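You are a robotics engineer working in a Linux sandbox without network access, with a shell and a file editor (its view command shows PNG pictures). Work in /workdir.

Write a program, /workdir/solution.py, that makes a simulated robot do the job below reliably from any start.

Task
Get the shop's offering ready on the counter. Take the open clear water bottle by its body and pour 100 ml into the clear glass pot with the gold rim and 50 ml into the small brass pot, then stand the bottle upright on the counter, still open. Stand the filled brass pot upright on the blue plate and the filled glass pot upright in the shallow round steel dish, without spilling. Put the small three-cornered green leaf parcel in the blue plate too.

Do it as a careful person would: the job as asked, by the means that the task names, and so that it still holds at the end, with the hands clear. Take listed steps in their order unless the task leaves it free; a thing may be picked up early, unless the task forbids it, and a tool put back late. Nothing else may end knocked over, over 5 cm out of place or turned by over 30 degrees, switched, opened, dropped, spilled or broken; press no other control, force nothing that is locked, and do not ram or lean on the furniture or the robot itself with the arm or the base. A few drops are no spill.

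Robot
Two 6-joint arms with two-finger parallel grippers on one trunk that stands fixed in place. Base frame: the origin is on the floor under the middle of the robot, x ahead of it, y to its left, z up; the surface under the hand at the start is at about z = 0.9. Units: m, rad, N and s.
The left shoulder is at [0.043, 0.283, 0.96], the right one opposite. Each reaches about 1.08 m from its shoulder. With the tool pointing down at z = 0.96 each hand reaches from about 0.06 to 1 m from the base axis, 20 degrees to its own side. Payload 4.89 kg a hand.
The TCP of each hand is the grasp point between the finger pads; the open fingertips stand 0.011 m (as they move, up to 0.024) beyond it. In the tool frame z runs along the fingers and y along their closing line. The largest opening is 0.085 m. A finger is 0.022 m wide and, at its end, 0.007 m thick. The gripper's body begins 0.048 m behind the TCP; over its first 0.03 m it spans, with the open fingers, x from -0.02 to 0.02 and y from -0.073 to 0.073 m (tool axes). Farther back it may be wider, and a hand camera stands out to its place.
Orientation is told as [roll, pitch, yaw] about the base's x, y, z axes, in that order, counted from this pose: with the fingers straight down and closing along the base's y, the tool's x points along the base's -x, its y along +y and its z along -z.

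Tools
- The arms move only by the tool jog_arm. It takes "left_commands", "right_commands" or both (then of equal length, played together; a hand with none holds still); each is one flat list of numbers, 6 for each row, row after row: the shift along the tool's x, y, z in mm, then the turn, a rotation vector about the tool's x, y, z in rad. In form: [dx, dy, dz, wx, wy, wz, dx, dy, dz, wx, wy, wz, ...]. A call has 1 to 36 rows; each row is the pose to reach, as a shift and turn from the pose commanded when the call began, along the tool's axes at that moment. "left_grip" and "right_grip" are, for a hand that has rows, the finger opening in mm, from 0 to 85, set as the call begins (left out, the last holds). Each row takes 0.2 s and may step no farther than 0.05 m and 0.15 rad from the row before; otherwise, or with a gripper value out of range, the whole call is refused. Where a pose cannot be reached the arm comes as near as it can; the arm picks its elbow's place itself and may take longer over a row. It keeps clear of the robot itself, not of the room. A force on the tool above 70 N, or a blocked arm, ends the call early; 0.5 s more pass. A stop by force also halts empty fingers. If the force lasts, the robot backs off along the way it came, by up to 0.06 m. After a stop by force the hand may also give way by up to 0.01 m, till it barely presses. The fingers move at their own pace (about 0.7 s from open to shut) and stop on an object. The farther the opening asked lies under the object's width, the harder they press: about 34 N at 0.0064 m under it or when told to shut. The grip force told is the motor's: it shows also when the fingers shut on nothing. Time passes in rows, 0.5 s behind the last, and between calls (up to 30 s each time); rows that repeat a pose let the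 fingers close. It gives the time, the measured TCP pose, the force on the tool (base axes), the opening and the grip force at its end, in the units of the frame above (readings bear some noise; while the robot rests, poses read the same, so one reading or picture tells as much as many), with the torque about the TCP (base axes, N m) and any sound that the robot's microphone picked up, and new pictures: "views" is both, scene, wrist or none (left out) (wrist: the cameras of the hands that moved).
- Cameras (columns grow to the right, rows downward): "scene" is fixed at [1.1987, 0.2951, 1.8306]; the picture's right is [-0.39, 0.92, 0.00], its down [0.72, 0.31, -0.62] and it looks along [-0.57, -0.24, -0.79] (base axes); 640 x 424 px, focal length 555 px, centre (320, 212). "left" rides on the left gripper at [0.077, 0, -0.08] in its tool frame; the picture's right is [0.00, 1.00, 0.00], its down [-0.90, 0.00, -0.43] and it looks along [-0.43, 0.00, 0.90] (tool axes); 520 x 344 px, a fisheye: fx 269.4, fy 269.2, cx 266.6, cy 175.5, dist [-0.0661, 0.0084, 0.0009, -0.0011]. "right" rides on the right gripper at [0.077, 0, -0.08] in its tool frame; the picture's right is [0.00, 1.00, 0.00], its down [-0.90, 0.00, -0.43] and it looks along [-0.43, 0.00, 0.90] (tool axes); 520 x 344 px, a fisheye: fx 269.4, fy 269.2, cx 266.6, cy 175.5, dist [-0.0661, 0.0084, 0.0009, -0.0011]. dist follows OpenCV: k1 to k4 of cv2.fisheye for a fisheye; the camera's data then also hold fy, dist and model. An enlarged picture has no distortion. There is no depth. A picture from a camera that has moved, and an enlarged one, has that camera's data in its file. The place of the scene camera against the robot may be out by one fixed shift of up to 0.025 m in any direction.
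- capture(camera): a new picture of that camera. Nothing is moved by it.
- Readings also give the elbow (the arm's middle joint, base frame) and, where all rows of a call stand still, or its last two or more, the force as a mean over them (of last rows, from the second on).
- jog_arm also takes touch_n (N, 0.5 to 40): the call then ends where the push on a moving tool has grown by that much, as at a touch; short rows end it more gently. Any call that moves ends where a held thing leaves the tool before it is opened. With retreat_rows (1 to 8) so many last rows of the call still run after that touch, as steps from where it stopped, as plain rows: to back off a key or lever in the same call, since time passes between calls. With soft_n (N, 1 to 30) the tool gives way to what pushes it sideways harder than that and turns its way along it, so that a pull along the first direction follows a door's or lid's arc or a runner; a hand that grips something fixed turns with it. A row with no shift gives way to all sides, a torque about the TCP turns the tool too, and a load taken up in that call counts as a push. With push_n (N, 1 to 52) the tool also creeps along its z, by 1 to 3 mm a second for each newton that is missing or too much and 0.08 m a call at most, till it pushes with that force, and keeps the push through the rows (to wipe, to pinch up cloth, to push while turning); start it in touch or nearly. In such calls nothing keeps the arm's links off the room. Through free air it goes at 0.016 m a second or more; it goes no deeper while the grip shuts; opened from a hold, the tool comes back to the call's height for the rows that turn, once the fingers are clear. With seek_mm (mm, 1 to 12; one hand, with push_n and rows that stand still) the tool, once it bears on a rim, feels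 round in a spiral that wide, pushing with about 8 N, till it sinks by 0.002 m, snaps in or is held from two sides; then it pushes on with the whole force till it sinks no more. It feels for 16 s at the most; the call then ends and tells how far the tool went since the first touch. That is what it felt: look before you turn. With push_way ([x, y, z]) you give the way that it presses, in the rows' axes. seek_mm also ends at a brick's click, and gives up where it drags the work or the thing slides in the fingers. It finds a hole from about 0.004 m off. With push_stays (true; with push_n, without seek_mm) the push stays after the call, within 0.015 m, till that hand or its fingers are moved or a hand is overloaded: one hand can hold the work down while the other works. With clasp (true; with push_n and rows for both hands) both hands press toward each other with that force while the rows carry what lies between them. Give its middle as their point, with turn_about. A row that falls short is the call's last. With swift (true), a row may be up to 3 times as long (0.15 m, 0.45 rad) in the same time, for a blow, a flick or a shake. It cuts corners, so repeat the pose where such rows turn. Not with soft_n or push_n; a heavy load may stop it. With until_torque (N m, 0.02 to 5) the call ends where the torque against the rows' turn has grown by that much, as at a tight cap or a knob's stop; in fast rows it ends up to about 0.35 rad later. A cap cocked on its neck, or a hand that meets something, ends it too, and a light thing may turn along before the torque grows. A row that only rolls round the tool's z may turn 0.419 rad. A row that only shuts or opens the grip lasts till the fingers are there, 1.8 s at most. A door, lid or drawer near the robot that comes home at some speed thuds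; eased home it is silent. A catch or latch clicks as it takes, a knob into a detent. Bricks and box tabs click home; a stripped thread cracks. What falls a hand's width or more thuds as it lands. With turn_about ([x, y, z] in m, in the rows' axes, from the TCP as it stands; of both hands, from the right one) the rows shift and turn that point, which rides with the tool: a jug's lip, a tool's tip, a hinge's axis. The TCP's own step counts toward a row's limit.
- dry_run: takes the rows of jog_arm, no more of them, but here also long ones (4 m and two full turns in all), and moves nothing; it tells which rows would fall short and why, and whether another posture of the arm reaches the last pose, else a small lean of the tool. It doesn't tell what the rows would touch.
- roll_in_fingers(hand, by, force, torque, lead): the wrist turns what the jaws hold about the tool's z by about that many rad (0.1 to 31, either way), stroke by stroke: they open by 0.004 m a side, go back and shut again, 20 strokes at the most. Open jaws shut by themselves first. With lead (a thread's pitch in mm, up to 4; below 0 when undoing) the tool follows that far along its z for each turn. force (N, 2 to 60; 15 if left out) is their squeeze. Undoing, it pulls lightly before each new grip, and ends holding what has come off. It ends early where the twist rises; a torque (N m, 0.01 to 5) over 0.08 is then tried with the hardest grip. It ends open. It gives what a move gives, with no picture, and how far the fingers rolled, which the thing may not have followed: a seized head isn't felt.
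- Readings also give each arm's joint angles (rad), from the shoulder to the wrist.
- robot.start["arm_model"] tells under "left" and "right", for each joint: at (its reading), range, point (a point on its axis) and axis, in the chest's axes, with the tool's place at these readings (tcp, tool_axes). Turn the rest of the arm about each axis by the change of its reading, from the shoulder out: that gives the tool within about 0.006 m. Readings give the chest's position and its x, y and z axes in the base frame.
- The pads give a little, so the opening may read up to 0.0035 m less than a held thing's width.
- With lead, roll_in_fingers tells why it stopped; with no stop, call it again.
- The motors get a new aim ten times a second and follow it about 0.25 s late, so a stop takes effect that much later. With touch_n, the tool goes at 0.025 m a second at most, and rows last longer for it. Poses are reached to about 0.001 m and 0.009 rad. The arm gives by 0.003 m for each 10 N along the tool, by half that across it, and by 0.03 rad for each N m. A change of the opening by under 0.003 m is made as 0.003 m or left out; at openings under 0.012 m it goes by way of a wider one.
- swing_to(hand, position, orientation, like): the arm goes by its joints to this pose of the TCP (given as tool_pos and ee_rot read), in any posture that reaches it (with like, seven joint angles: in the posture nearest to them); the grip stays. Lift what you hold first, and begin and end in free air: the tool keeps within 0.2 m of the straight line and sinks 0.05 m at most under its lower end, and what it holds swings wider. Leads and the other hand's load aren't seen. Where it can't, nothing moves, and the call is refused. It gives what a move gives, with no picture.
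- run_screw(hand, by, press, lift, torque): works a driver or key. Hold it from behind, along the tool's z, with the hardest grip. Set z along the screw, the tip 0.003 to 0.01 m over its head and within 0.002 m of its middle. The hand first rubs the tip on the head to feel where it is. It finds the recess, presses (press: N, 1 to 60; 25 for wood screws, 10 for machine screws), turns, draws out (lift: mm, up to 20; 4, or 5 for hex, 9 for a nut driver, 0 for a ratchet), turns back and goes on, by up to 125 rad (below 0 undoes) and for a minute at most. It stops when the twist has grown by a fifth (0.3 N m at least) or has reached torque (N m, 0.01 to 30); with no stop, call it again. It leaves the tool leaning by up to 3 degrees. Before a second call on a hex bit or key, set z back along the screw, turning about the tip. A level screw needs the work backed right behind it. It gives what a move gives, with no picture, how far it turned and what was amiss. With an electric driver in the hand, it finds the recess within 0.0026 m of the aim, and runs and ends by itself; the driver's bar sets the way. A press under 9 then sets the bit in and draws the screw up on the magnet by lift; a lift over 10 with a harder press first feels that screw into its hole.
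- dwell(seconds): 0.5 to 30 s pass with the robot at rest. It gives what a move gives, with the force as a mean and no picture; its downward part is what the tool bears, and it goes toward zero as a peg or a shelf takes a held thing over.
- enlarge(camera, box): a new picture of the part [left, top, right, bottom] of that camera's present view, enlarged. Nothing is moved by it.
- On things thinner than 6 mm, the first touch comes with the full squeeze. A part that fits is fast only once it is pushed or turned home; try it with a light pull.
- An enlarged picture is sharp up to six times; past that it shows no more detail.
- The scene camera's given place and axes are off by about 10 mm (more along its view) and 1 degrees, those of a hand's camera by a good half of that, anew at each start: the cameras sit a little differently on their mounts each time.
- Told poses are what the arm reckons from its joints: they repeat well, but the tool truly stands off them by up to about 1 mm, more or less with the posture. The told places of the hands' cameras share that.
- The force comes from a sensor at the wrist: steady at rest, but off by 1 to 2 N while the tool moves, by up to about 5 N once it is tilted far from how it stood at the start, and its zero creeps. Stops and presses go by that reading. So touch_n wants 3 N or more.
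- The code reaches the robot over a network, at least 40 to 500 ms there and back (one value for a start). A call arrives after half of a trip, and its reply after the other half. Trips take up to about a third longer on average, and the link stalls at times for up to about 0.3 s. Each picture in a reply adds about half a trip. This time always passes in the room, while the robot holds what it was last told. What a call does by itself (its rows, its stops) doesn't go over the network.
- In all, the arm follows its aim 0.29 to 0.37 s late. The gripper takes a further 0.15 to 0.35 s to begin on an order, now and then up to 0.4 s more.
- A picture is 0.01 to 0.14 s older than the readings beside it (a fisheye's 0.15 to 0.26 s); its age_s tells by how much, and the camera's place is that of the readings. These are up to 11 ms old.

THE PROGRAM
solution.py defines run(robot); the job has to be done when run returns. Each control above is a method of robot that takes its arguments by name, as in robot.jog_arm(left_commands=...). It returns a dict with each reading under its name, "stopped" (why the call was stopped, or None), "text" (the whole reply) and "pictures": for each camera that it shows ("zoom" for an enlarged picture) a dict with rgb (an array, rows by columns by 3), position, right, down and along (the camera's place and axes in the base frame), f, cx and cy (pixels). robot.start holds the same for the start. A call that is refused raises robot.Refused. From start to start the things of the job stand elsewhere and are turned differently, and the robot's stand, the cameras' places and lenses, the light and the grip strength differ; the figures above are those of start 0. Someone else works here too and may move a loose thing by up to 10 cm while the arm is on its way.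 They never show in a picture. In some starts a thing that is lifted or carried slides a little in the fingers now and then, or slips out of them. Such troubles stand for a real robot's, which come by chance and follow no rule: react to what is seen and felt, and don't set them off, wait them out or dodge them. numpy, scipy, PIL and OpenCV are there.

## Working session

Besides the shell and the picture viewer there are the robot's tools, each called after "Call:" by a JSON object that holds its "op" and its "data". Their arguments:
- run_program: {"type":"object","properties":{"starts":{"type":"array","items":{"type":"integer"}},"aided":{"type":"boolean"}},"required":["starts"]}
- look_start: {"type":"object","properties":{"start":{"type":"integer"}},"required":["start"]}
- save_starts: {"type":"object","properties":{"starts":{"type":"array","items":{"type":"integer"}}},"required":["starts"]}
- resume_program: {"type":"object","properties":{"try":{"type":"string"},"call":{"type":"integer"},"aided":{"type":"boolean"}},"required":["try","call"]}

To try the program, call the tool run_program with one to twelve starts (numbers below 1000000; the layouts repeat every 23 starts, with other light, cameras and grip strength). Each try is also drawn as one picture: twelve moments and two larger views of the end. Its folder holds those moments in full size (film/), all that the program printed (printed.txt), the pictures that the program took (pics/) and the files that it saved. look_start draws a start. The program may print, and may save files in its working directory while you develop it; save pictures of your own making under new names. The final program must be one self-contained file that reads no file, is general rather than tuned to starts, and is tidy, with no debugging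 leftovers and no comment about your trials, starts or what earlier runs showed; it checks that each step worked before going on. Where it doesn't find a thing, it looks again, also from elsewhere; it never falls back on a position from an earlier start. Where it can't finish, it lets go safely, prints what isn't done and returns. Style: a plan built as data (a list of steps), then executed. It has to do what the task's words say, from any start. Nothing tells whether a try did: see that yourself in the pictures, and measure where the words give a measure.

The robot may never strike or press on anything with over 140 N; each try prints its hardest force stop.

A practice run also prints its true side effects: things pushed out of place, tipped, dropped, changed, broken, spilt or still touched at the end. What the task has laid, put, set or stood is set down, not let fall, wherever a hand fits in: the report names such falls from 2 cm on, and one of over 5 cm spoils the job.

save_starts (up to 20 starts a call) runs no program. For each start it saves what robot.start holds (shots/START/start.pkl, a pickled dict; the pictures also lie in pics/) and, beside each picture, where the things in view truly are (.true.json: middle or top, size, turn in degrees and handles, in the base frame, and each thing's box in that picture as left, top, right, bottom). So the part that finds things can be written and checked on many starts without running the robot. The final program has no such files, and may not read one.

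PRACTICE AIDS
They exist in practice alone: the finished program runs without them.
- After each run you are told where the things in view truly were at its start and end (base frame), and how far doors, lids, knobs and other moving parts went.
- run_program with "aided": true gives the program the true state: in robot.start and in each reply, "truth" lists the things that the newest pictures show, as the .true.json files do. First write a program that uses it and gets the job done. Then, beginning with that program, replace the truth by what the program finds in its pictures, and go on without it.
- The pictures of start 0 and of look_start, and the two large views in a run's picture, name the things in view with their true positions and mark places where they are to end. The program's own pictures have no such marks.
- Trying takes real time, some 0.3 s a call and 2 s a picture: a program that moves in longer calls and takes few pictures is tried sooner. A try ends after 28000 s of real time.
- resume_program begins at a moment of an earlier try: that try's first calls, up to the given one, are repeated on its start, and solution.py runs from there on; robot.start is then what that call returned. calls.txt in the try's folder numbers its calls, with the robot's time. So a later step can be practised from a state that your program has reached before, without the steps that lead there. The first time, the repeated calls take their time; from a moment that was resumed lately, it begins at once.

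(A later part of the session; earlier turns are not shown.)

```bash
cd /workdir; cat src/f_eyes.py src/g_planner.py
```

```text
# ---------------------------------------------------------------------------------------------
# Looking
# ---------------------------------------------------------------------------------------------

CAMERAS = ("scene", "left", "right")
MOUNT_ERRORS = np.repeat([[0.014, 0.012], [0.006, 0.007], [0.006, 0.007]], 3, 1)    # m, rad
BEARING_ERROR = 0.0006
NUDGE = 0.13            # how far round about a thing is sought that has left its place

# A thing's mark as one camera saw it: `point` is in the camera's frame, `axes` in the base frame.
Sighting = namedtuple("Sighting", "camera told point range_error axes")


@dataclass
class Landmark:
    """The mark of a thing for as long as it stays in one place."""
    point: np.ndarray
    sightings: list = field(default_factory=list)


def miss_function(sightings):
    """A function of mounts and points: how far these miss the sightings, in standard errors."""
    cameras = [CAMERAS.index(sighting.camera) for sighting in sightings]
    eyes = np.array([sighting.told.p for sighting in sightings])
    axes = np.array([sighting.told.R for sighting in sightings])
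    seen = np.array([sighting.point for sighting in sightings])
    errors = np.array([sighting.range_error for sighting in sightings]) * length(seen)
    rays = unit(seen)

    def misses(mounts, points):
        turns = Rotation.from_rotvec(mounts[:, 3:]).as_matrix()[cameras]
        local = np.einsum("nij,ni->nj", axes, points - eyes) - mounts[cameras, :3]
        off = np.einsum("nij,ni->nj", turns, local) - seen
        beyond = np.sum(off * rays, -1)
        return np.c_[(off - beyond[:, None] * rays) / BEARING_ERROR, beyond / errors]

    return misses


def seen_share(view, points, spheres):
    """The share of the points that a camera shows past the spheres."""
    eye = view.pose.p
    spheres = spheres[length(spheres[:, :3] - eye) > spheres[:, 3]]
    rays, centres = points - eye, spheres[:, :3] - eye
    shares = np.clip(rays @ centres.T / length(rays)[:, None] ** 2, 0, 1)
    clear = np.all(length(shares[..., None] * rays[:, None] - centres) > spheres[:, 3], 1)
    return np.mean(clear & view.shows(points, border=6))


def mark_points(name, pose):
    return pose.apply(circle(*KINDS[name].mark, 16))


def shore_points(bottle, level):
    return bottle.apply(circle(BORE[0], level, 16))


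class Eyes:
    """Finds the things, keeps their places, and calibrates the cameras by them."""

    def __init__(self, link, hands):
        self.link, self.hands = link, hands
        self.corrections = np.zeros((3, 6))
        self.mounts = {camera: standing(np.zeros(3)) for camera in CAMERAS}
        pictures = link.readings["pictures"]
        self.first = {camera: Picture(camera, pictures[camera], self.mounts) for camera in CAMERAS}
        self.rides = {side: hands[side].pose.inverse() @ self.first[side].told for side in hands}
        self.tolerance = 0.03       # a thing seen farther than this from its place has moved
        self.landmarks = []
        self.current = {}           # the landmark of each thing that stands where it was seen
        self.places = {}            # the pose of each thing that is not held

    def view(self, camera, tool=None):
        """A camera as it stands now, or at another pose of its hand; the pixels are old."""
        view = copy(self.first[camera])
        if camera in self.hands:
            view.told = (tool or self.hands[camera].pose) @ self.rides[camera]
        return view

    def capture(self, camera):
        reply = self.link.call("capture", camera=camera)
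        return Picture(camera, reply["pictures"][camera], self.mounts)

    def enlarge(self, camera, centre, radius):
        view = self.view(camera)
        half = max(radius * view.pixels_per_metre(centre), 36)
        half *= np.array([1.5 if camera == "scene" else 1.0, 1.0])
        middle = view.project(centre)
        box = np.r_[np.maximum(middle - half, 0), np.minimum(middle + half, view.rgb.shape[1::-1])]
        reply = self.link.call("enlarge", camera=camera, box=[int(side) for side in box])
        return Picture(camera, reply["pictures"]["zoom"], self.mounts)

    def blockers(self, on_bottle=False, but=None):
        """Spheres over what may hide a thing; the bottle does not hide itself."""
        spheres = [hand.spheres(loaded=not on_bottle) for hand in self.hands.values() if hand is not but]
        if "bottle" in self.places and not on_bottle:
            spheres.append(thing_spheres("bottle", self.places["bottle"]))
        return np.concatenate(spheres)

    def cameras_for(self, points, on_bottle=False, least=0.6):
        """The cameras that have the points in plain view, the best one first."""
        spheres = self.blockers(on_bottle)
        views = {camera: self.view(camera) for camera in CAMERAS}
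        shares = {camera: seen_share(views[camera], points, spheres) for camera in CAMERAS}
        return sorted((camera for camera in CAMERAS if shares[camera] >= least), key=lambda camera:
                      length(views[camera].pose.p - points[0]) / shares[camera] ** 4)

    def sighting(self, picture, name, fit, expected):
        """The sighting that a fit gives, if it is good and at about the expected range."""
        kind = KINDS[name]
        seen, due = picture.pose.inverse().apply([fit.pose.apply(kind.middle), expected])
        slack = 2 * self.tolerance + 4 * kind.range_error * length(due)
        if fit.quality < kind.least_quality or abs(length(seen) - length(due)) > slack:
            return None
        return Sighting(picture.camera, picture.told, seen, kind.range_error, fit.pose.R)

    def sight(self, camera, name, place):
        """Look closely for a thing at a place; gives the sighting and its mark's place, or None."""
        kind = KINDS[name]
        reach = 0.012 + self.tolerance
        picture = self.enlarge(camera, place + kind.middle, kind.radius + reach + 0.005)
        fit = detect(picture, name, place, reach)
        eye = picture.pose.p
        ray = fit.pose.apply(kind.middle) - eye
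        point = eye + ray * (place[2] + kind.mark[1] - eye[2]) / ray[2]
        sighting = self.sighting(picture, name, fit, point)
        return (sighting, point) if sighting and length(point - place - kind.middle) < 0.06 else None

    def look(self, name, place=None, most=2):
        """Look at a thing's place with up to `most` cameras; tells whether it was seen there."""
        place = self.places[name].p if place is None else place
        found = []
        for camera in self.cameras_for(mark_points(name, standing(place)), name == "bottle"):
            if len(found) < most:
                found += filter(None, [self.sight(camera, name, place)])
        if found:
            self.record(name, [sighting for sighting, _ in found], found[0][1])
        return bool(found)

    def search(self, names, area=None):
        """Seek things in new pictures, in an area or round their places; gives those not found."""
        pictures = [self.capture(camera) for camera in CAMERAS]
        missing = []
        for name in names:
            x, y, z = self.places[name].p if name in self.places else (0, 0, COUNTER_Z)
            within = area or (x - NUDGE, x + NUDGE, y - NUDGE, y + NUDGE)
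            places = candidates(pictures, name, within, z, slack=self.tolerance / 3, count=4)
            if not any(self.look(name, place, most=3) for place in places if self.vacant(name, place)):
                missing.append(name)
        return missing

    def vacant(self, name, place):
        """Whether a place is not taken by another thing that could pass for this one."""
        double = {"dish": "plate", "glass pot": "brass pot", "brass pot": "glass pot"}.get(name)
        return double not in self.places or length(self.places[double].p - place) > 0.04

    def record(self, name, sightings, point):
        landmark = self.current.get(name)
        staying = []
        if landmark:
            misses = miss_function(sightings)(self.corrections, landmark.point)
            staying = [sighting for sighting, miss in zip(sightings, misses)
                       if length(miss[:3]) * BEARING_ERROR < self.tolerance]
        if not staying:
            landmark = self.current[name] = Landmark(point)
            self.landmarks.append(landmark)
        sightings = staying or sightings
        landmark.sightings += [new for new in sightings if all(
            length(new.told.p - old.told.p) > 0.01 for old in landmark.sightings)]
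        self.places[name] = Pose(point, sightings[0].axes)
        self.calibrate()

    def calibrate(self):
        """Fit the cameras' mounts and the landmarks' places to all the sightings."""
        owners = [i for i, landmark in enumerate(self.landmarks) for _ in landmark.sightings]
        misses = miss_function([s for landmark in self.landmarks for s in landmark.sightings])
        points = np.array([landmark.point for landmark in self.landmarks])

        def unpack(values):
            return values[:18].reshape(3, 6), np.c_[values[18:].reshape(-1, 2), points[:, 2]]

        def residuals(values):
            corrections, marks = unpack(values)
            return np.r_[misses(corrections, marks[owners]).ravel(),
                         (corrections / MOUNT_ERRORS).ravel()]

        start = np.r_[self.corrections.ravel(), points[:, :2].ravel()]
        self.corrections, points = unpack(least_squares(
            residuals, start, loss="soft_l1", f_scale=1.5, x_scale=1e-3, max_nfev=12).x)
        for camera, correction in zip(CAMERAS, self.corrections):
            self.mounts[camera] = Pose(correction[:3], turn(correction[3:]))
        for landmark, point in zip(self.landmarks, points):
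            landmark.point = point
        for name, landmark in self.current.items():
            self.places[name] = Pose(landmark.point - KINDS[name].middle, self.places[name].R)

    def forget(self, name, place=None):
        """A thing has been picked up, or let go at about `place`."""
        self.current.pop(name, None)
        self.places.pop(name, None)
        if place:
            self.places[name] = place

    def sight_ring(self, camera, hand):
        """Find the ring on the neck of the held bottle, which may have turned or slid."""
        kind, tool = KINDS["bottle"], hand.pose
        expected = (tool @ hand.hold).apply(kind.middle)
        picture = self.enlarge(camera, expected, 0.06)
        guesses = [tool @ Pose(np.zeros(3), turn(angle * Y)) @ hand.hold @ standing(slide * UP)
                   for angle in np.arange(-0.27, 0.27, 0.009) for slide in np.arange(-12, 7, 2) / 1e3]
        rings = np.array([mark_points("bottle", guess) for guess in guesses])
        tint = cv2.GaussianBlur(picture.tint(kind), (0, 0), 2.0)
        middles = rings.mean(1, keepdims=True)
        scores = (sample(tint, picture.project(rings)).mean(1)
                  - 0.7 * sample(tint, picture.project((rings + 2 * middles) / 3)).mean(1))
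        guess = guesses[scores.argmax()]
        fit = fit_outline(picture, "bottle", guess, free_height=True, reaches=(3, 2, 1, 1))
        return self.sighting(picture, "bottle", fit, guess.apply(kind.middle))

    def check_hold(self, hand):
        """Measure anew how the bottle sits in the fingers."""
        tool, ring = hand.pose, KINDS["bottle"].middle
        cameras = self.cameras_for(mark_points("bottle", tool @ hand.hold), on_bottle=True)
        sightings = list(filter(None, (self.sight_ring(camera, hand) for camera in cameras)))
        if not sightings:
            raise Trouble("the neck of the held bottle is not to be seen")
        misses = miss_function(sightings)

        def changed(values):
            return Pose(np.zeros(3), turn(values[0] * Y)) @ hand.hold @ standing(values[1] * UP)

        def residuals(values):
            point = (tool @ changed(values)).apply(ring)
            return np.r_[misses(self.corrections, point).ravel(), values / [0.05, 0.004]]

        hand.hold = changed(least_squares(residuals, np.zeros(2), x_scale=[0.01, 0.001]).x)

    def volume(self, bottle, expected=0.15):
        """Millilitres in the upright bottle by its water level, or None if that is not seen."""
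        volumes, weights = [], []
        for camera in self.cameras_for(shore_points(bottle, expected), on_bottle=True, least=0.4):
            picture = self.enlarge(camera, bottle.apply(expected * UP), 0.07)
            level, quality = water_level(picture, bottle)
            if quality > 0.42:
                steepness = unit(picture.pose.p - bottle.apply(level * UP))[2]
                volumes.append(upright_volume(level))
                weights.append((1 - steepness ** 2) ** 2)
        if not volumes or np.ptp(volumes) > 25:
            return None
        return float(np.average(volumes, weights=weights))


# ---------------------------------------------------------------------------------------------
# Planning
# ---------------------------------------------------------------------------------------------

CARRY = 0.014           # things are carried this high, so that one that slips is not harmed
BOTTLE_DIP = np.radians(22)
BOTTLE_HOLD = Pose(GRIPS["bottle"].height * UP - 0.004 * X, tool_axes(0.0, BOTTLE_DIP)).inverse()
BOTTLE_APPROACH = 0.085
HOVER = 0.055
BEARINGS = np.arange(24) * np.pi / 12
NO_WAY = 1e3            # the cost of what cannot be done


def rest_pose(side):
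    return Pose(np.array([0.40, 0.42 * SIDES[side], 1.30]), TOOL_DOWN)


def top_hold(name, yaw):
    """The pose of a thing in a hand that took it from above, turned by `yaw` against it."""
    return Pose(GRIPS[name].height * UP, tool_axes(yaw)).inverse()


def sampled(poses):
    """Poses along the straight ways from one pose to the next."""
    samples = [poses[0]]
    for start, goal in zip(poses, poses[1:]):
        distance, angle = start.gap(goal)
        count = int(max(distance / 0.02, angle / 0.1)) + 1
        samples += start.toward(goal, np.arange(1, count + 1) / count)
    return samples


def segment_gap(point, start, end):
    share = np.clip((point - start) @ (end - start) / (length(end - start) ** 2 + 1e-9), 0, 1)
    return length(start + share * (end - start) - point)


class Stance(namedtuple("Stance", "bearing roll rise")):
    """A way to pour: where to, with which turn of the bottle in itself, and how much higher."""

    def bottle(self, rim, tilt):
        """The bottle's pose at a tilt. Its foot stays low while its lip comes over the rim."""
        axes = turn(self.bearing * UP) @ turn(tilt * Y)
        short = 0.008 + 0.12 * (1 - np.sin(np.pi / 2 * min(tilt / 1.1, 1)))
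        over_foot = COUNTER_Z + CARRY + MOUTH_Z * np.cos(tilt) + 0.021 * np.sin(tilt)
        lip = rim - short * heading(self.bearing)
        lip[2] = max(rim[2] + 0.017, over_foot) + self.rise * min(tilt / 1.1, 1)
        return Pose(lip - axes @ LIP, axes @ turn(self.roll * UP))


class Planner:
    """Chooses poses and ways that keep the arms and their loads clear of everything."""

    def __init__(self, hands, eyes):
        self.hands, self.eyes, self.places = hands, eyes, eyes.places
        self.far_edge = WORK_AREA[1]    # beyond this, the counter may bear unknown things
        self.outline = None             # of what is surely the counter
        self.whim = 0.0                 # added at random to the costs, to get other plans
        self.random = np.random.default_rng(2)

    def other(self, hand):
        return next(other for other in self.hands.values() if other is not hand)

    def room(self, hand, poses, opening=None, load=None, ignore=(), avoid=None):
        """At each pose, the least gap to anything (below 0 if out of reach), and the strain."""
        joints, spheres = hand.model(poses, opening, load)
        margins = np.minimum(joints - JOINT_LOW, JOINT_HIGH - joints)
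        x, y, z, radii = np.moveaxis(spheres, -1, 0)
        gaps = [np.hypot(x - MAST[0], y - MAST[1]) - 0.07 - radii,
                (z - radii - COUNTER_Z)[:, PAD_SPHERES:ARM_SPHERES] + 0.005]
        for name, place in self.places.items():
            if name not in ignore:
                kind = KINDS[name]
                gaps.append(outside(np.hypot(x - place.p[0], y - place.p[1]) - kind.radius,
                                    z - place.p[2] - kind.height) - radii)
        if avoid is not None:
            gaps.append(sphere_gaps(spheres, avoid)[:, None] - 0.02)
        gap = np.min([part.min(1) for part in gaps], 0)
        unknown = (outside(self.far_edge - x, z - COUNTER_Z - 0.11) - radii).min(1)
        strain = 2 * ramp(unknown, 0.02, -0.04) + np.sum(ramp(margins, 0.3, 0.0) ** 2, 1)
        return np.where(margins.min(1) > 0, gap, -1.0), np.nan_to_num(strain)

    def costs(self, hand, options, **situation):
        """The cost of each option, which is a list of poses; all lists are equally long."""
        gap, strain = self.room(hand, [pose for poses in options for pose in poses], **situation)
        gap, strain = gap.reshape(len(options), -1).min(1), strain.reshape(len(options), -1).max(1)
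        return (3 * ramp(gap, 0.035, 0.0) ** 2 + strain + NO_WAY * (gap < 0.002)
                + self.whim * self.random.random(len(options)))

    def route(self, hand, goal, ignore=()):
        """The corners of the best way to a pose, or None."""
        start = hand.pose
        situation = dict(ignore=ignore, avoid=self.other(hand).spheres())
        needed = np.clip(self.room(hand, [start, goal], **situation)[0].min() - 0.002, -0.02, 0.006)
        middle = start.toward(goal, [0.5])[0]
        distance = length(goal.p - start.p)
        aside = unit(np.cross(UP, goal.p - start.p))
        ways = [] if hand.held else [(distance, [goal])]
        for lift, swing in product((0, 0.03, 0.07, 0.12, 0.2, 0.3), (0, 0.1, -0.1, 0.2, -0.2)):
            z = max(start.p[2], goal.p[2]) + lift
            corners = [start, *([middle.shifted(swing * aside)] if swing else []), goal]
            ways.append((distance + 0.05 + (16 if hand.held else 2) * lift + 2 * abs(swing),
                         [corner.at_height(z) for corner in corners] + [goal]))
        best, least = None, NO_WAY
        for cost, corners in sorted(ways, key=lambda way: way[0]):
            if cost >= least:
                break
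            gap, strain = self.room(hand, sampled([start] + corners), **situation)
            cost += 3 * ramp(gap.min(), 0.035, 0.0) ** 2 + strain.max()
            if cost < least and gap.min() >= needed and hand.can_follow(corners):
                best, least = corners, cost
        return best

    def lookout(self, hand, sights, avoid):
        """Poses from which a hand's camera sees the points of each (points, spheres), best first."""
        points = np.concatenate([points for points, _ in sights])
        centre = (points.min(0) + points.max(0)) / 2
        scene = unit(self.eyes.view("scene").pose.p - centre)
        poses, costs = [], []
        for bearing, dip, distance in product(BEARINGS, (0.45, 0.7, 1.0), (0.36, 0.48, 0.6)):
            ray = np.cos(dip) * heading(bearing) - np.sin(dip) * UP
            axes = tool_axes(bearing, dip + 0.25)
            pose = Pose(centre - distance * ray - axes @ self.eyes.rides[hand.side].p, axes)
            poses.append(pose)
            costs.append(2 * distance + 0.5 * dip + abs(ray @ scene)
                         + 0.5 * length(pose.p - hand.pose.p) + 4 * ramp(pose.p[2], 1.12, 1.0))
        costs = costs + self.costs(hand, [[pose] for pose in poses], avoid=avoid)
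        for i in np.flatnonzero(costs < NO_WAY):
            view, own = self.eyes.view(hand.side, poses[i]), hand.spheres([poses[i]])
            costs[i] += sum(4 * (1 - seen_share(view, points, np.r_[spheres, own]))
                            for points, spheres in sights)
        return [poses[i] for i in np.argsort(costs)[:4] if costs[i] < NO_WAY]

    def bottle_grasp(self, hand):
        """Cost and bearing of the best way to take the bottle."""
        grasps = [standing(self.places["bottle"].p, bearing) @ BOTTLE_HOLD.inverse()
                  for bearing in BEARINGS]
        options = [[grasp.shifted(-share * BOTTLE_APPROACH * heading(bearing))
                    for share in (0, 0.5, 1)] for grasp, bearing in zip(grasps, BEARINGS)]
        costs = self.costs(hand, options, opening=OPEN, ignore=["bottle"]) + self.awkward(hand, grasps)
        return costs.min(), BEARINGS[costs.argmin()]

    def awkward(self, hand, poses):
        """A small cost for pointing the tool elsewhere than away from the shoulder."""
        shoulder = RIGHT_BASE * [1, -SIDES[hand.side], 1]
        return np.array([0.3 * wrapped(azimuth(pose.R @ [-1, 0, 1]) - azimuth(pose.p - shoulder)) ** 2
                         + length(pose.p - shoulder) for pose in poses])

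    def stance(self, hand, hold, pot, volume, amount):
        """Cost and stance of the best way to pour; best is the bottle resting on one finger."""
        rim, grip = self.places[pot].apply(KINDS[pot].height * UP), hold.inverse()
        first, last = brim_tilt(volume), brim_tilt(volume - amount - 90)
        rolls = np.radians([0, 30, -30, 50, -50, 65, -65, 80, -80])
        stances = [Stance(*values) for values in product(BEARINGS, rolls, (0.0, 0.015))]
        options = [[stance.bottle(rim, tilt) @ grip for tilt in (0, 0.5, 1.0, first - 0.08, last)]
                   for stance in stances]
        costs = self.costs(hand, options, opening=GRIPS["bottle"].width, load=("bottle", hold),
                           ignore=["bottle", pot])
        costs += [1.5 * np.cos(stance.roll) + 50 * stance.rise for stance in stances]
        costs += self.awkward(hand, [poses[0] for poses in options])
        return costs.min(), stances[costs.argmin()]

    def mark_counter(self):
        """Take the part of the counter that the things span for free of other things."""
        feet = np.concatenate([place.apply(circle(KINDS[name].radius / 2, 0, 12))
                               for name, place in self.places.items() if name != "parcel"])
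        self.outline = cv2.convexHull(feet[:, :2].astype(np.float32))
        self.far_edge = max(place.p[0] for place in self.places.values()) + 0.04

    def bottle_spot(self, hand, ways):
        """Cost and pose of the best place to stand the bottle, far from the ways still to go."""
        spots = [spot for spot in level_grid(WORK_AREA, COUNTER_Z)[::12, ::12].reshape(-1, 3)
                 if cv2.pointPolygonTest(self.outline, tuple(spot[:2]), True) > 0.02]
        spots.append(hand.origin.p)
        yaw = azimuth((hand.pose @ hand.hold).R @ X)
        poses = [standing(spot, yaw + change) for spot in spots for change in (0, 0.5, -0.5, 1, -1)]
        grasps = [pose @ hand.hold.inverse() for pose in poses]
        costs = self.costs(hand, [[grasp] for grasp in grasps], opening=OPEN)
        costs += self.costs(hand, [[grasp.shifted(-BOTTLE_APPROACH * pose.R @ X)] for grasp, pose
                                   in zip(grasps, poses)], opening=OPEN, load=(None, None))
        costs += [sum(8 * ramp(segment_gap(pose.p, *way), 0.24, 0.08) ** 2 for way in ways)
                  + 2 * length(grasp.p - hand.pose.p) for grasp, pose in zip(grasps, poses)]
        costs += self.awkward(hand, grasps)
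        return costs.min(), poses[costs.argmin()]

    def seats(self, name, vessel):
        """The poses that a thing may take in the plate or the dish, each with a cost."""
        centre = self.places[vessel].at_height(FLOOR_Z).p
        if vessel == "dish":
            offsets = [np.zeros(3)]
        elif name == "parcel":
            offsets = [off * heading(way) for off in (0.03, 0.04, 0.05) for way in BEARINGS]
        else:
            offsets = 0.036 * heading(BEARINGS[::2])
        seats = [standing(centre + offset, yaw) for offset in offsets for yaw in BEARINGS]
        if name != "parcel":
            return seats, np.zeros(len(seats))
        spans = [length(seat.apply(KINDS[name].hull[:3]) - centre).max() for seat in seats]
        return seats, 3 * ramp(np.array(spans), 0.06, 0.1)

    def seat(self, hand, name, hold, vessel):
        """Cost and pose of the best place for a thing that is held from above."""
        seats, costs = self.seats(name, vessel)
        tools = [seat @ hold.inverse() for seat in seats]
        costs += self.costs(hand, [[tool, tool.shifted(HOVER * UP)] for tool in tools],
                            opening=GRIPS[name].opening, load=(name, hold), ignore=[name, vessel])
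        costs += self.awkward(hand, tools)
        return costs.min(), seats[costs.argmin()]

    def top_grasp(self, hand, name):
        """Cost and hold of the best way to take a thing from above."""
        holds = [top_hold(name, yaw) for yaw in ((0, np.pi) if name == "parcel" else BEARINGS)]
        grasps = [self.places[name] @ hold.inverse() for hold in holds]
        beneath = [vessel for vessel in ("plate", "dish") if self.lies_in(name, vessel)]
        costs = self.costs(hand, [[grasp, grasp.shifted(HOVER * UP)] for grasp in grasps],
                           opening=GRIPS[name].opening, ignore=[name, *beneath])
        costs += self.awkward(hand, grasps)
        return costs.min(), holds[costs.argmin()]

    def lies_in(self, name, vessel, within=None):
        gap = length((self.places[name].p - self.places[vessel].p)[:2])
        return gap < (within or KINDS[vessel].radius)
```

```bash
cd /workdir; cat src/h_job.py; cat x_debug.py
```

```text
# ---------------------------------------------------------------------------------------------
# The job
# ---------------------------------------------------------------------------------------------

MEASURES = {"glass pot": 100.0, "brass pot": 50.0}
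VESSELS = {"brass pot": "plate", "glass pot": "dish", "parcel": "plate"}
SHORTFALL = 4.0         # ml; a pour that is shorter than this is topped up
STILL = 0.005           # a thing that is seen this close to its place has not been moved

# The left hand's poses for finding the things: x, y, z, bearing and dip; the right hand mirrors them.
SURVEY = [(0.53, 0.24, 1.34, 0.0, np.pi / 2), (0.60, 0.42, 1.29, -1.5, 1.4),
          (0.45, 0.50, 1.30, 0.0, np.pi / 2), (0.62, 0.16, 1.32, 0.8, np.pi / 2)]


class Job:
    """The steps of the job. Each can be run again after a trouble, and checks its own result."""

    def __init__(self, robot):
        self.link = Link(robot)
        self.hands = {side: Hand(self.link, side) for side in SIDES}
        self.eyes = Eyes(self.link, self.hands)
        self.planner = Planner(self.hands, self.eyes)
        self.places = self.eyes.places
        self.volume = None
        self.poured = dict.fromkeys(MEASURES, 0.0)

    # Moving and looking

    def holder(self, name):
        return next((hand for hand in self.hands.values() if hand.held == name), None)

    def go(self, hand, goal):
        """Take a hand to a pose; if the other one is in the way, it makes room."""
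        if hand.pose.gap(goal)[0] < 0.01 and hand.pose.gap(goal)[1] < 0.05:
            return hand.move(goal)
        corners = self.planner.route(hand, goal)
        other = self.planner.other(hand)
        if corners is None and not other.held:
            for corner in self.planner.route(other, rest_pose(other.side)) or []:
                other.move(corner)
            corners = self.planner.route(hand, goal)
        if corners is None:
            raise Trouble(f"there is no free way for the {hand.side} hand")
        for corner in corners:
            hand.move(corner)

    def rest(self, hand):
        self.go(hand, rest_pose(hand.side))

    def watch(self, hand, sights, avoid):
        """Put a free hand where its camera has these sights, clear of the spheres to avoid."""
        for pose in self.planner.lookout(hand, sights, avoid):
            corners = self.planner.route(hand, pose)
            if corners:
                for corner in corners:
                    hand.move(corner)
                return
        self.rest(hand)

    def find(self, name):
        """See where a thing is now: at its place, round about, from elsewhere, or anywhere."""
        eyes = self.eyes
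        if eyes.look(name) or not eyes.search([name]):
            return
        free = [hand for hand in self.hands.values() if not hand.held]
        for hand in sorted(free, key=lambda hand: -hand.pose.p[2]):
            others = self.planner.other(hand).spheres()
            blockers = eyes.blockers(name == "bottle", but=hand)
            self.watch(hand, [(mark_points(name, self.places[name]), blockers)], others)
            if eyes.look(name) or not eyes.search([name]) or not eyes.search([name], WORK_AREA):
                return
        raise Trouble(f"the {name} is not to be found")

    def stayed(self, name, hand):
        """Look at a thing; tells whether it and the hand are still as they were planned for."""
        place, tool = self.places[name], hand.pose
        self.find(name)
        distance, angle = place.gap(self.places[name])
        return distance < STILL and angle < 0.15 and tool.gap(hand.pose)[0] < STILL

    def glance(self, start, goal):
        """Look again at the things along a way, as far as they are in view."""
        for name, place in list(self.places.items()):
            near = segment_gap(place.p, start * [1, 1, 0] + place.p[2] * UP,
                               goal * [1, 1, 0] + place.p[2] * UP) < 0.2 + KINDS[name].radius
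            if (near and self.eyes.cameras_for(mark_points(name, place), name == "bottle")
                    and not self.eyes.look(name, most=1)):
                self.eyes.search([name])

    # Taking and letting go

    def choose(self, options, what):
        cost, choice = min(options, key=lambda option: option[0])
        if cost >= NO_WAY:
            raise Trouble(f"no way was found to {what}")
        return choice

    def seize(self, hand, name, hold):
        """Shut the fingers on a thing and lift it a little."""
        hand.grip(0.0)
        if not hand.grips(name):
            raise Trouble(f"the fingers did not get the {name}")
        hand.held, hand.hold, hand.origin = name, hold, self.places[name]
        self.eyes.forget(name)
        self.go_up(hand, hand.origin.p[2])
        if not hand.grips(name):
            raise Trouble(f"the {name} slipped")

    def go_up(self, hand, over):
        hand.move(self.carrying(hand, (hand.pose @ hand.hold).at_height(over)))

    def carrying(self, hand, place):
        """The tool's pose with its load just above a place."""
        droop = 0.008 if hand.held == "parcel" else 0.0
        return place.shifted((CARRY + droop) * UP) @ hand.hold.inverse()

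    def set_down(self, hand, place):
        """Lower the load by touch onto a place below it, let go and draw back."""
        name = hand.held
        hand.move(self.carrying(hand, place))
        if not hand.lower(CARRY + 0.02) or not hand.grips(name):
            raise Trouble(f"the {name} did not come to stand")
        landed = (hand.pose @ hand.hold).at_height(place.p[2])
        hand.grip(GRIPS[name].opening)
        hand.held = None
        self.eyes.forget(name, landed)
        self.draw_back(hand)

    def draw_back(self, hand):
        """Take the open fingers away from what stands between them."""
        tool = hand.pose
        ahead = tool.R @ UP
        shift = 0.07 * UP if ahead[2] < -0.8 else -BOTTLE_APPROACH * unit(ahead * [1, 1, 0])
        hand.move(tool.shifted(shift))

    def recover(self):
        """After a trouble: note what has been lost, and free the empty hands."""
        for hand in self.hands.values():
            if hand.held and not hand.grips(hand.held):
                fallen = hand.pose @ hand.hold
                self.eyes.forget(hand.held, standing(fallen.at_height(COUNTER_Z).p))
                hand.held = None
            if not hand.held and hand.pose.p[2] < COUNTER_Z + 0.14:
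                hand.grip(OPEN)
                self.draw_back(hand)

    def give_up(self):
        """Set down what is held where it was taken from, and take the hands away."""
        for hand in self.hands.values():
            if hand.held == "bottle":
                self.stand_bottle()
            elif hand.held:
                self.go(hand, self.carrying(hand, hand.origin))
                self.set_down(hand, hand.origin)
        for hand in self.hands.values():
            self.rest(hand)

    # The bottle

    def take_bottle(self):
        """Take the bottle with the hand that is best placed for the pours still to do."""
        planner = self.planner
        self.find("bottle")
        self.volume = self.eyes.volume(self.places["bottle"])
        if self.volume is None:
            hand = self.hands["left" if self.places["bottle"].p[1] > 0 else "right"]
            self.watch(hand, [(shore_points(self.places["bottle"], 0.15), self.eyes.blockers(True, hand))],
                       planner.other(hand).spheres())
            raise Trouble("the water level is not to be seen")
        due = {pot: MEASURES[pot] - self.poured[pot] for pot in MEASURES}
        due = [(pot, amount) for pot, amount in due.items() if amount > SHORTFALL]
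        options = []
        for hand in self.hands.values():
            costs = [planner.stance(hand, BOTTLE_HOLD, pot, self.volume, amount)[0] for pot, amount in due]
            options.append((planner.bottle_grasp(hand)[0] + costs[0] + min(sum(costs[1:]), 8), hand))
        hand = self.choose(options, "pour")
        self.rest(planner.other(hand))
        hand.grip(OPEN)
        for _ in range(4):
            bearing = self.choose([planner.bottle_grasp(hand)], "take the bottle")
            grasp = standing(self.places["bottle"].p, bearing) @ BOTTLE_HOLD.inverse()
            self.go(hand, grasp.shifted(-BOTTLE_APPROACH * heading(bearing)))
            if self.stayed("bottle", hand):
                hand.move(standing(self.places["bottle"].p, bearing) @ BOTTLE_HOLD.inverse())
                self.seize(hand, "bottle", BOTTLE_HOLD)
                return hand
        raise Trouble("the bottle does not stay in its place")

    def gauge(self, hand, bottle):
        """Hold the bottle at an upright pose; gives the millilitres in it, or None."""
        hand.move(bottle @ hand.hold.inverse())
        self.eyes.check_hold(hand)
        hand.move(bottle @ hand.hold.inverse())
        return self.eyes.volume(hand.pose @ hand.hold, np.interp(
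            self.volume, [upright_volume(0.05), upright_volume(0.2)], [0.05, 0.2]))

    def rim(self, pot):
        return self.places[pot].p + KINDS[pot].height * UP

    def face(self, hand, pot, amount):
        """Bring the upright bottle before a pot, with the other hand's camera on both."""
        other = self.planner.other(hand)
        for _ in range(4):
            self.find(pot)
            self.glance(hand.pose.p, self.places[pot].p)
            cost, stance = self.planner.stance(hand, hand.hold, pot, self.volume, amount)
            if cost >= NO_WAY:
                self.stand_bottle()
                raise Trouble(f"the {hand.side} hand cannot pour into the {pot}")
            brim = brim_tilt(self.volume)
            bottles = [stance.bottle(self.rim(pot), tilt) for tilt in np.linspace(0, brim + 0.1, 9)]
            tools = [bottle @ hand.hold.inverse() for bottle in bottles]
            upright, tilted = (hand.spheres([tools[i]], loaded=False) for i in (0, -1))
            sights = [(mark_points("bottle", bottles[0]), upright),
                      (shore_points(bottles[0], 0.15), upright),
                      (mark_points("bottle", bottles[-1]), tilted),
                      (mark_points(pot, self.places[pot]), hand.spheres([tools[-1]]))]
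            self.watch(other, sights, hand.spheres(sampled([hand.pose, tools[0]])[::4] + tools))
            if self.stayed(pot, hand):
                self.go(hand, tools[0])
                if not hand.can_follow(tools):
                    raise Trouble(f"the {hand.side} arm cannot tilt the bottle there")
                if self.stayed(pot, hand):
                    return stance
        raise Trouble(f"the {pot} does not stay in its place")

    def tilt(self, hand, stance, rim, goal):
        """Turn the bottle along a stance, from its present tilt to another."""
        start = np.arccos(np.clip((hand.pose @ hand.hold).R[2, 2], -1, 1))
        tilts = start + (goal - start) * np.r_[eased(int(abs(goal - start) / 0.065) + 2), 1.0]
        hand.follow([stance.bottle(rim, tilt) @ hand.hold.inverse() for tilt in tilts])

    def aim(self, hand, stance, pot, rim, tilt):
        """With the lip above the pot, see the two again and set it right; gives the rim aimed at."""
        for _ in range(4):
            self.eyes.check_hold(hand)
            if not self.eyes.look(pot) or length(self.rim(pot) - rim) > 0.015:
                raise Trouble(f"the {pot} is no longer under the bottle")
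            rim = self.rim(pot)
            goal = stance.bottle(rim, tilt)
            miss = length(goal.apply(LIP) - (hand.pose @ hand.hold).apply(LIP))
            hand.move(goal @ hand.hold.inverse())
            if miss < 0.004:
                return rim
        raise Trouble("the bottle keeps sliding in the fingers")

    def meter_out(self, hand, stance, rim, meter, wanted):
        """Tilt, hold still and weigh until the wanted amount is about to be reached; tilt back."""
        def play(tilts):
            stopped = hand.play([stance.bottle(rim, tilt) @ hand.hold.inverse() if tilt else hand.pose
                                 for tilt in tilts])
            if stopped:
                raise Trouble(stopped)
            return self.link.time - SETTLE_SECONDS - len(tilts) * ROW_SECONDS

        delays, since, rows = [], -np.inf, 0
        for _ in range(60):
            before = self.link.time
            force = hand.weigh()
            delays.append(self.link.time - before - WEIGH_SECONDS)
            meter.weigh(self.link.time - WEIGH_SECONDS / 2, force)
            start = self.link.time + np.median(delays)
            rows = meter.rows_left(start, wanted)
            if rows * ROW_SECONDS < WEIGH_SECONDS + np.median(delays) + 0.2:
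                break
            if rows * ROW_SECONDS > 4 and self.link.time - since > 3.5:
                tilt = meter.next_tilt(start, wanted)
                if tilt > meter.tilt + 0.003:
                    meter.turn(play([(meter.tilt + tilt) / 2, tilt]), 2 * ROW_SECONDS, tilt)
                    since = self.link.time
        back = meter.tilt - BACK_STEP * np.array([1, 2, 2.5, 2.5, 2.5])
        meter.turn(play([None] * rows + list(back)) + rows * ROW_SECONDS, ROW_SECONDS, back[0])

    def pour(self, pot):
        """Pour a pot's measure; the water level in the bottle tells whether it is complete."""
        hand = self.holder("bottle")
        if hand and hand.hold.gap(BOTTLE_HOLD)[1] > 0.2:
            self.stand_bottle()
        hand = self.holder("bottle") or self.take_bottle()
        stance = self.face(hand, pot, MEASURES[pot] - self.poured[pot])
        rim = self.rim(pot)
        upright = stance.bottle(rim, 0.0)
        before = self.gauge(hand, upright)
        bias, doubt = 0.0, 22.0
        for _ in range(3):
            self.volume = before or self.volume
            ready = brim_tilt(self.volume + bias) - 0.065
            meter = Meter(self.volume + bias, doubt, ready, self.link.time)
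            try:
                self.tilt(hand, stance, rim, ready)
                rim = self.aim(hand, stance, pot, rim, ready)
                meter.time = self.link.time
                self.meter_out(hand, stance, rim, meter, MEASURES[pot] - self.poured[pot] - 0.5)
            finally:
                weighed = float(np.mean(meter.poured))
                self.poured[pot] += weighed
                self.volume -= weighed
                if hand.grips("bottle"):
                    self.tilt(hand, stance, rim, 0.0)
            after = self.gauge(hand, upright)
            if before and after and abs(before - after - weighed) < 25:
                self.poured[pot] += 0.6 * (before - after - weighed)
            if self.poured[pot] > MEASURES[pot] - SHORTFALL:
                return
            bias, doubt, before = np.mean(meter.volume) - self.volume, 10.0, after
        raise Trouble(f"the {pot} holds only {self.poured[pot]:.0f} ml")

    def stand_bottle(self):
        hand = self.holder("bottle")
        if hand:
            self.glance(hand.pose.p, hand.origin.p)
            ways = [(self.places[name].p, self.places[vessel].p) for name, vessel in VESSELS.items()]
            spot = self.choose([self.planner.bottle_spot(hand, ways)], "stand the bottle")
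            self.rest(self.planner.other(hand))
            self.go(hand, self.carrying(hand, spot))
            self.eyes.check_hold(hand)
            self.set_down(hand, spot)
        self.find("bottle")

    # The pots and the parcel

    def take(self, name):
        """Take a thing from above, with the hand that is best placed to bring it to its vessel."""
        planner = self.planner
        self.find(VESSELS[name])
        for _ in range(4):
            options = []
            for hand in self.hands.values():
                cost, hold = planner.top_grasp(hand, name)
                options.append((cost + planner.seat(hand, name, hold, VESSELS[name])[0], (hand, hold)))
            hand, hold = self.choose(options, f"take the {name}")
            self.rest(planner.other(hand))
            self.go(hand, (self.places[name] @ hold.inverse()).shifted(HOVER * UP))
            hand.grip(GRIPS[name].opening)
            if self.stayed(name, hand):
                grasp = self.places[name] @ hold.inverse()
                hand.move(grasp.shifted(HOVER * UP))
                if hand.lower(HOVER) and hand.pose.p[2] > grasp.p[2] + 0.004:
                    raise Trouble(f"the fingers met something above the {name}")
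                self.seize(hand, name, hold)
                return hand
        raise Trouble(f"the {name} does not stay in its place")

    def bring(self, hand, name):
        """Carry a thing low to its vessel and over the rim; gives the seat that it hangs over."""
        vessel = VESSELS[name]
        reach = KINDS[vessel].radius + KINDS[name].radius + 0.02
        for _ in range(4):
            centre, load = self.places[vessel].p, hand.pose @ hand.hold
            self.glance(load.p, centre)
            seat = self.choose([self.planner.seat(hand, name, hand.hold, vessel)], f"set the {name} down")
            away = (load.p - centre) * [1, 1, 0]
            gate = self.carrying(hand, Pose(centre + reach * unit(away), seat.R))
            if length(away) > reach + 0.03 and self.planner.room(hand, [gate])[0][0] > 0.008:
                self.go(hand, gate)
            if length(self.places[vessel].p - centre) < STILL and self.stayed(vessel, hand):
                self.go(hand, self.carrying(hand, seat.at_height(COUNTER_Z + KINDS[vessel].height)))
                if self.eyes.cameras_for(mark_points(vessel, self.places[vessel])):
                    self.eyes.look(vessel, most=1) or self.eyes.search([vessel])
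                if length(self.places[vessel].p - centre) < STILL:
                    return seat
        raise Trouble(f"the {vessel} does not stay in its place")

    def is_put(self, name):
        vessel = VESSELS[name]
        self.find(name)
        return self.planner.lies_in(name, vessel, 0.02 if vessel == "dish" else 0.07)

    def put(self, name):
        if self.holder(name) or not self.is_put(name):
            hand = self.holder(name) or self.take(name)
            self.set_down(hand, self.bring(hand, name))
            if not self.is_put(name):
                raise Trouble(f"the {name} is not in the {VESSELS[name]}")

    # First and last

    def survey(self):
        """Find all the things from above; seeing them from several sides calibrates the cameras."""
        for hand in self.hands.values():
            hand.move(hand.pose.at_height(SURVEY[0][2]))
        for index, (x, y, z, bearing, dip) in enumerate(SURVEY):
            for side, sign in SIDES.items():
                self.go(self.hands[side], Pose(np.array([x, sign * y, z]), tool_axes(sign * bearing, dip)))
            unseen = [name for name in KINDS if name not in self.places or not self.eyes.look(name, most=3)]
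            if unseen:
                self.eyes.search(unseen, WORK_AREA)
            missing = [name for name in KINDS if name not in self.places and name != "cap"]
            if index and not missing:
                self.eyes.tolerance = 0.004
                return self.planner.mark_counter()
        raise Trouble("not found: " + ", ".join(missing))

    def finish(self):
        """Take the hands away and see that everything is still as it should be."""
        for name in VESSELS:
            for hand in self.hands.values():
                if not hand.held:
                    self.rest(hand)
            self.put(name)
        self.find("bottle")
        for hand in self.hands.values():
            self.rest(hand)


Step = namedtuple("Step", "title action arguments", defaults=[()])
PLAN = [
    Step("find the things", Job.survey),
    Step("pour 100 ml into the glass pot", Job.pour, ["glass pot"]),
    Step("pour 50 ml into the brass pot", Job.pour, ["brass pot"]),
    Step("stand the bottle on the counter", Job.stand_bottle),
    Step("stand the brass pot on the plate", Job.put, ["brass pot"]),
    Step("stand the glass pot in the dish", Job.put, ["glass pot"]),
    Step("put the parcel in the plate", Job.put, ["parcel"]),
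    Step("clear the hands and check the offering", Job.finish),
]
ATTEMPTS = 5


def carry_out(job, step):
    """Run a step, again with other choices after each trouble; tells whether it worked."""
    for attempt in range(ATTEMPTS):
        job.planner.whim = 0.6 * attempt
        try:
            if attempt:
                job.recover()
            step.action(job, *step.arguments)
            return True
        except Trouble as trouble:
            print(f"{step.title}: {trouble}")
    return False


def run(robot):
    job = Job(robot)
    for index, step in enumerate(PLAN):
        if not carry_out(job, step):
            carry_out(job, Step("let go", lambda job: (job.recover(), job.give_up())))
            print("Not done: " + "; ".join(later.title for later in PLAN[index:]))
            return
    print("Done: " + ", ".join(f"{job.poured[pot]:.0f} ml in the {pot}" for pot in MEASURES))


# ---- development wrapper (not part of the final program) ----
import pickle, traceback, time as _time
TRUE = {'water bottle':'bottle','glass pot':'glass pot','brass pot':'brass pot','blue plate':'plate','parts dish':'dish','leaf parcel':'parcel','bottle cap':'cap'}
LOG = []; JOB = []; LINES = []
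def say(*a):
    LINES.append(f"{JOB[0].link.time:6.1f} " + ' '.join(str(x) for x in a))
def truth(name):
    for t in JOB[0].link.readings.get('truth') or []:
        if TRUE.get(t['name']) == name: return t
def wrap(cls, name, after):
    f = getattr(cls, name)
    def g(self, *a, **k):
        r = f(self, *a, **k); after(self, r, *a, **k); return r
    setattr(cls, name, g)
def _call(self, r, control, **a):
    LOG.append(('call', control, a, {k: v for k, v in r.items() if k not in ('pictures',)}))
    if control == 'dry_run' and 'every row' not in r['text']: say('DRY', r['text'][:230].replace('\n', ' | '))
    elif r.get('stopped') and 'touch_n' not in a: say('STOP', r['stopped'])
wrap(Link, 'call', _call)
_sighting = Eyes.sighting
def sighting(self, picture, name, fit, expected):
    r = _sighting(self, picture, name, fit, expected)
    seen, due = picture.pose.inverse().apply([fit.pose.apply(KINDS[name].middle), expected])
    say('  see', name, picture.camera, f'q{fit.quality:.2f} dr{1e3*(length(seen)-length(due)):.0f}', np.round(expected, 3), '' if r else 'REJECT', f'#{sum(e[0]=="call" for e in LOG)}')
    LOG.append(('sight', name, picture.camera, fit.quality, r is not None)); return r
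Eyes.sighting = sighting
def _record(self, r, name, *a):
    t = truth(name)
    if t and name != 'parcel': say('  at', name, 'err', np.round(1e3 * (self.places[name].p[:2] - t['centre'][:2]), 1))
wrap(Eyes, 'record', _record)
wrap(Eyes, 'search', lambda s, r, names, area=None: say('SEARCH', names, 'missing', r))
def _hold(self, r, hand):
    d = BOTTLE_HOLD.inverse() @ hand.hold; t = truth('bottle'); b = hand.pose @ hand.hold
    say('  hold turn', np.degrees(turn_vector(d.R))[1].round(2), 'ring', (1e3 * (d.apply([0, 0, .267]) - [0, 0, .267])).round(1), 'w', hand.opening, *(('err', (1e3 * (b.apply([0, 0, .1415]) - t['centre'])).round(1), round(np.degrees(np.arccos(min(1, b.R[2, 2]))), 1), t['tilt']) if t else ()))
wrap(Eyes, 'check_hold', _hold)
_level = water_level
def water_level(picture, bottle):
    r = _level(picture, bottle); say('  level', picture.camera, np.round(r, 4), round(upright_volume(r[0]), 1), f'#{sum(e[0]=="call" for e in LOG)}'); LOG.append(('level', picture.camera, r)); return r
wrap(Eyes, 'volume', lambda s, r, *a: (say('VOLUME', r), LOG.append(('volume', r))))
wrap(Meter, '__init__', lambda s, r, *a: LOG.append(('meter', a)))
_weigh, _turn = Meter.weigh, Meter.turn
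def weigh(self, t, f):
    _weigh(self, t, f); LOG.append(('weigh', t, f)); say(f'  weigh {f:.2f} poured {self.poured.mean():.1f}+-{self.poured.std():.1f} excess {self.volume.mean()-tilted_volume(self.tilt,0.):.0f}+-{self.volume.std():.0f}')
def mturn(self, start, seconds, tilt):
    _turn(self, start, seconds, tilt)
    if len(self.poured) > 500: LOG.append(('turn', start, seconds, tilt)); say(f'  turn {np.degrees(tilt):.2f} poured {self.poured.mean():.1f}+-{self.poured.std():.1f}')
Meter.weigh, Meter.turn = weigh, mturn
wrap(Job, 'face', lambda s, r, hand, pot, amount: say('STANCE', hand.side, pot, np.degrees(r[:2]).round(0), r.rise))
wrap(Job, 'seize', lambda s, r, hand, name, hold: say('SEIZED', hand.side, name, hand.opening, hand.reading('grip_force')))
wrap(Hand, 'lower', lambda s, r, depth: say('  lower', r, s.pose.p.round(4)))
wrap(Planner, 'route', lambda s, r, hand, goal, **k: say('  route', hand.side, goal.p.round(2), r and (len(r), round(max(c.p[2] for c in r), 3))))
wrap(Job, '__init__', lambda s, r, robot: JOB.append(s))
_carry = carry_out
def carry_out(job, step):
    say('STEP', step.title); r = _carry(job, step); say('POURED', job.poured) if 'pour' in step.title else 0
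    return r and step.title != globals().get('LAST')
_print = print
def print(*a): say('PRINT', *a); _print(*a)
_run = run
def run(robot):
    try: _run(robot)
    except Exception: say(traceback.format_exc()); _print('CRASH', traceback.format_exc()[-400:])
    open('log.txt', 'w').write('\n'.join(LINES) + '\n'); pickle.dump(LOG, open('log.pkl', 'wb'))
```

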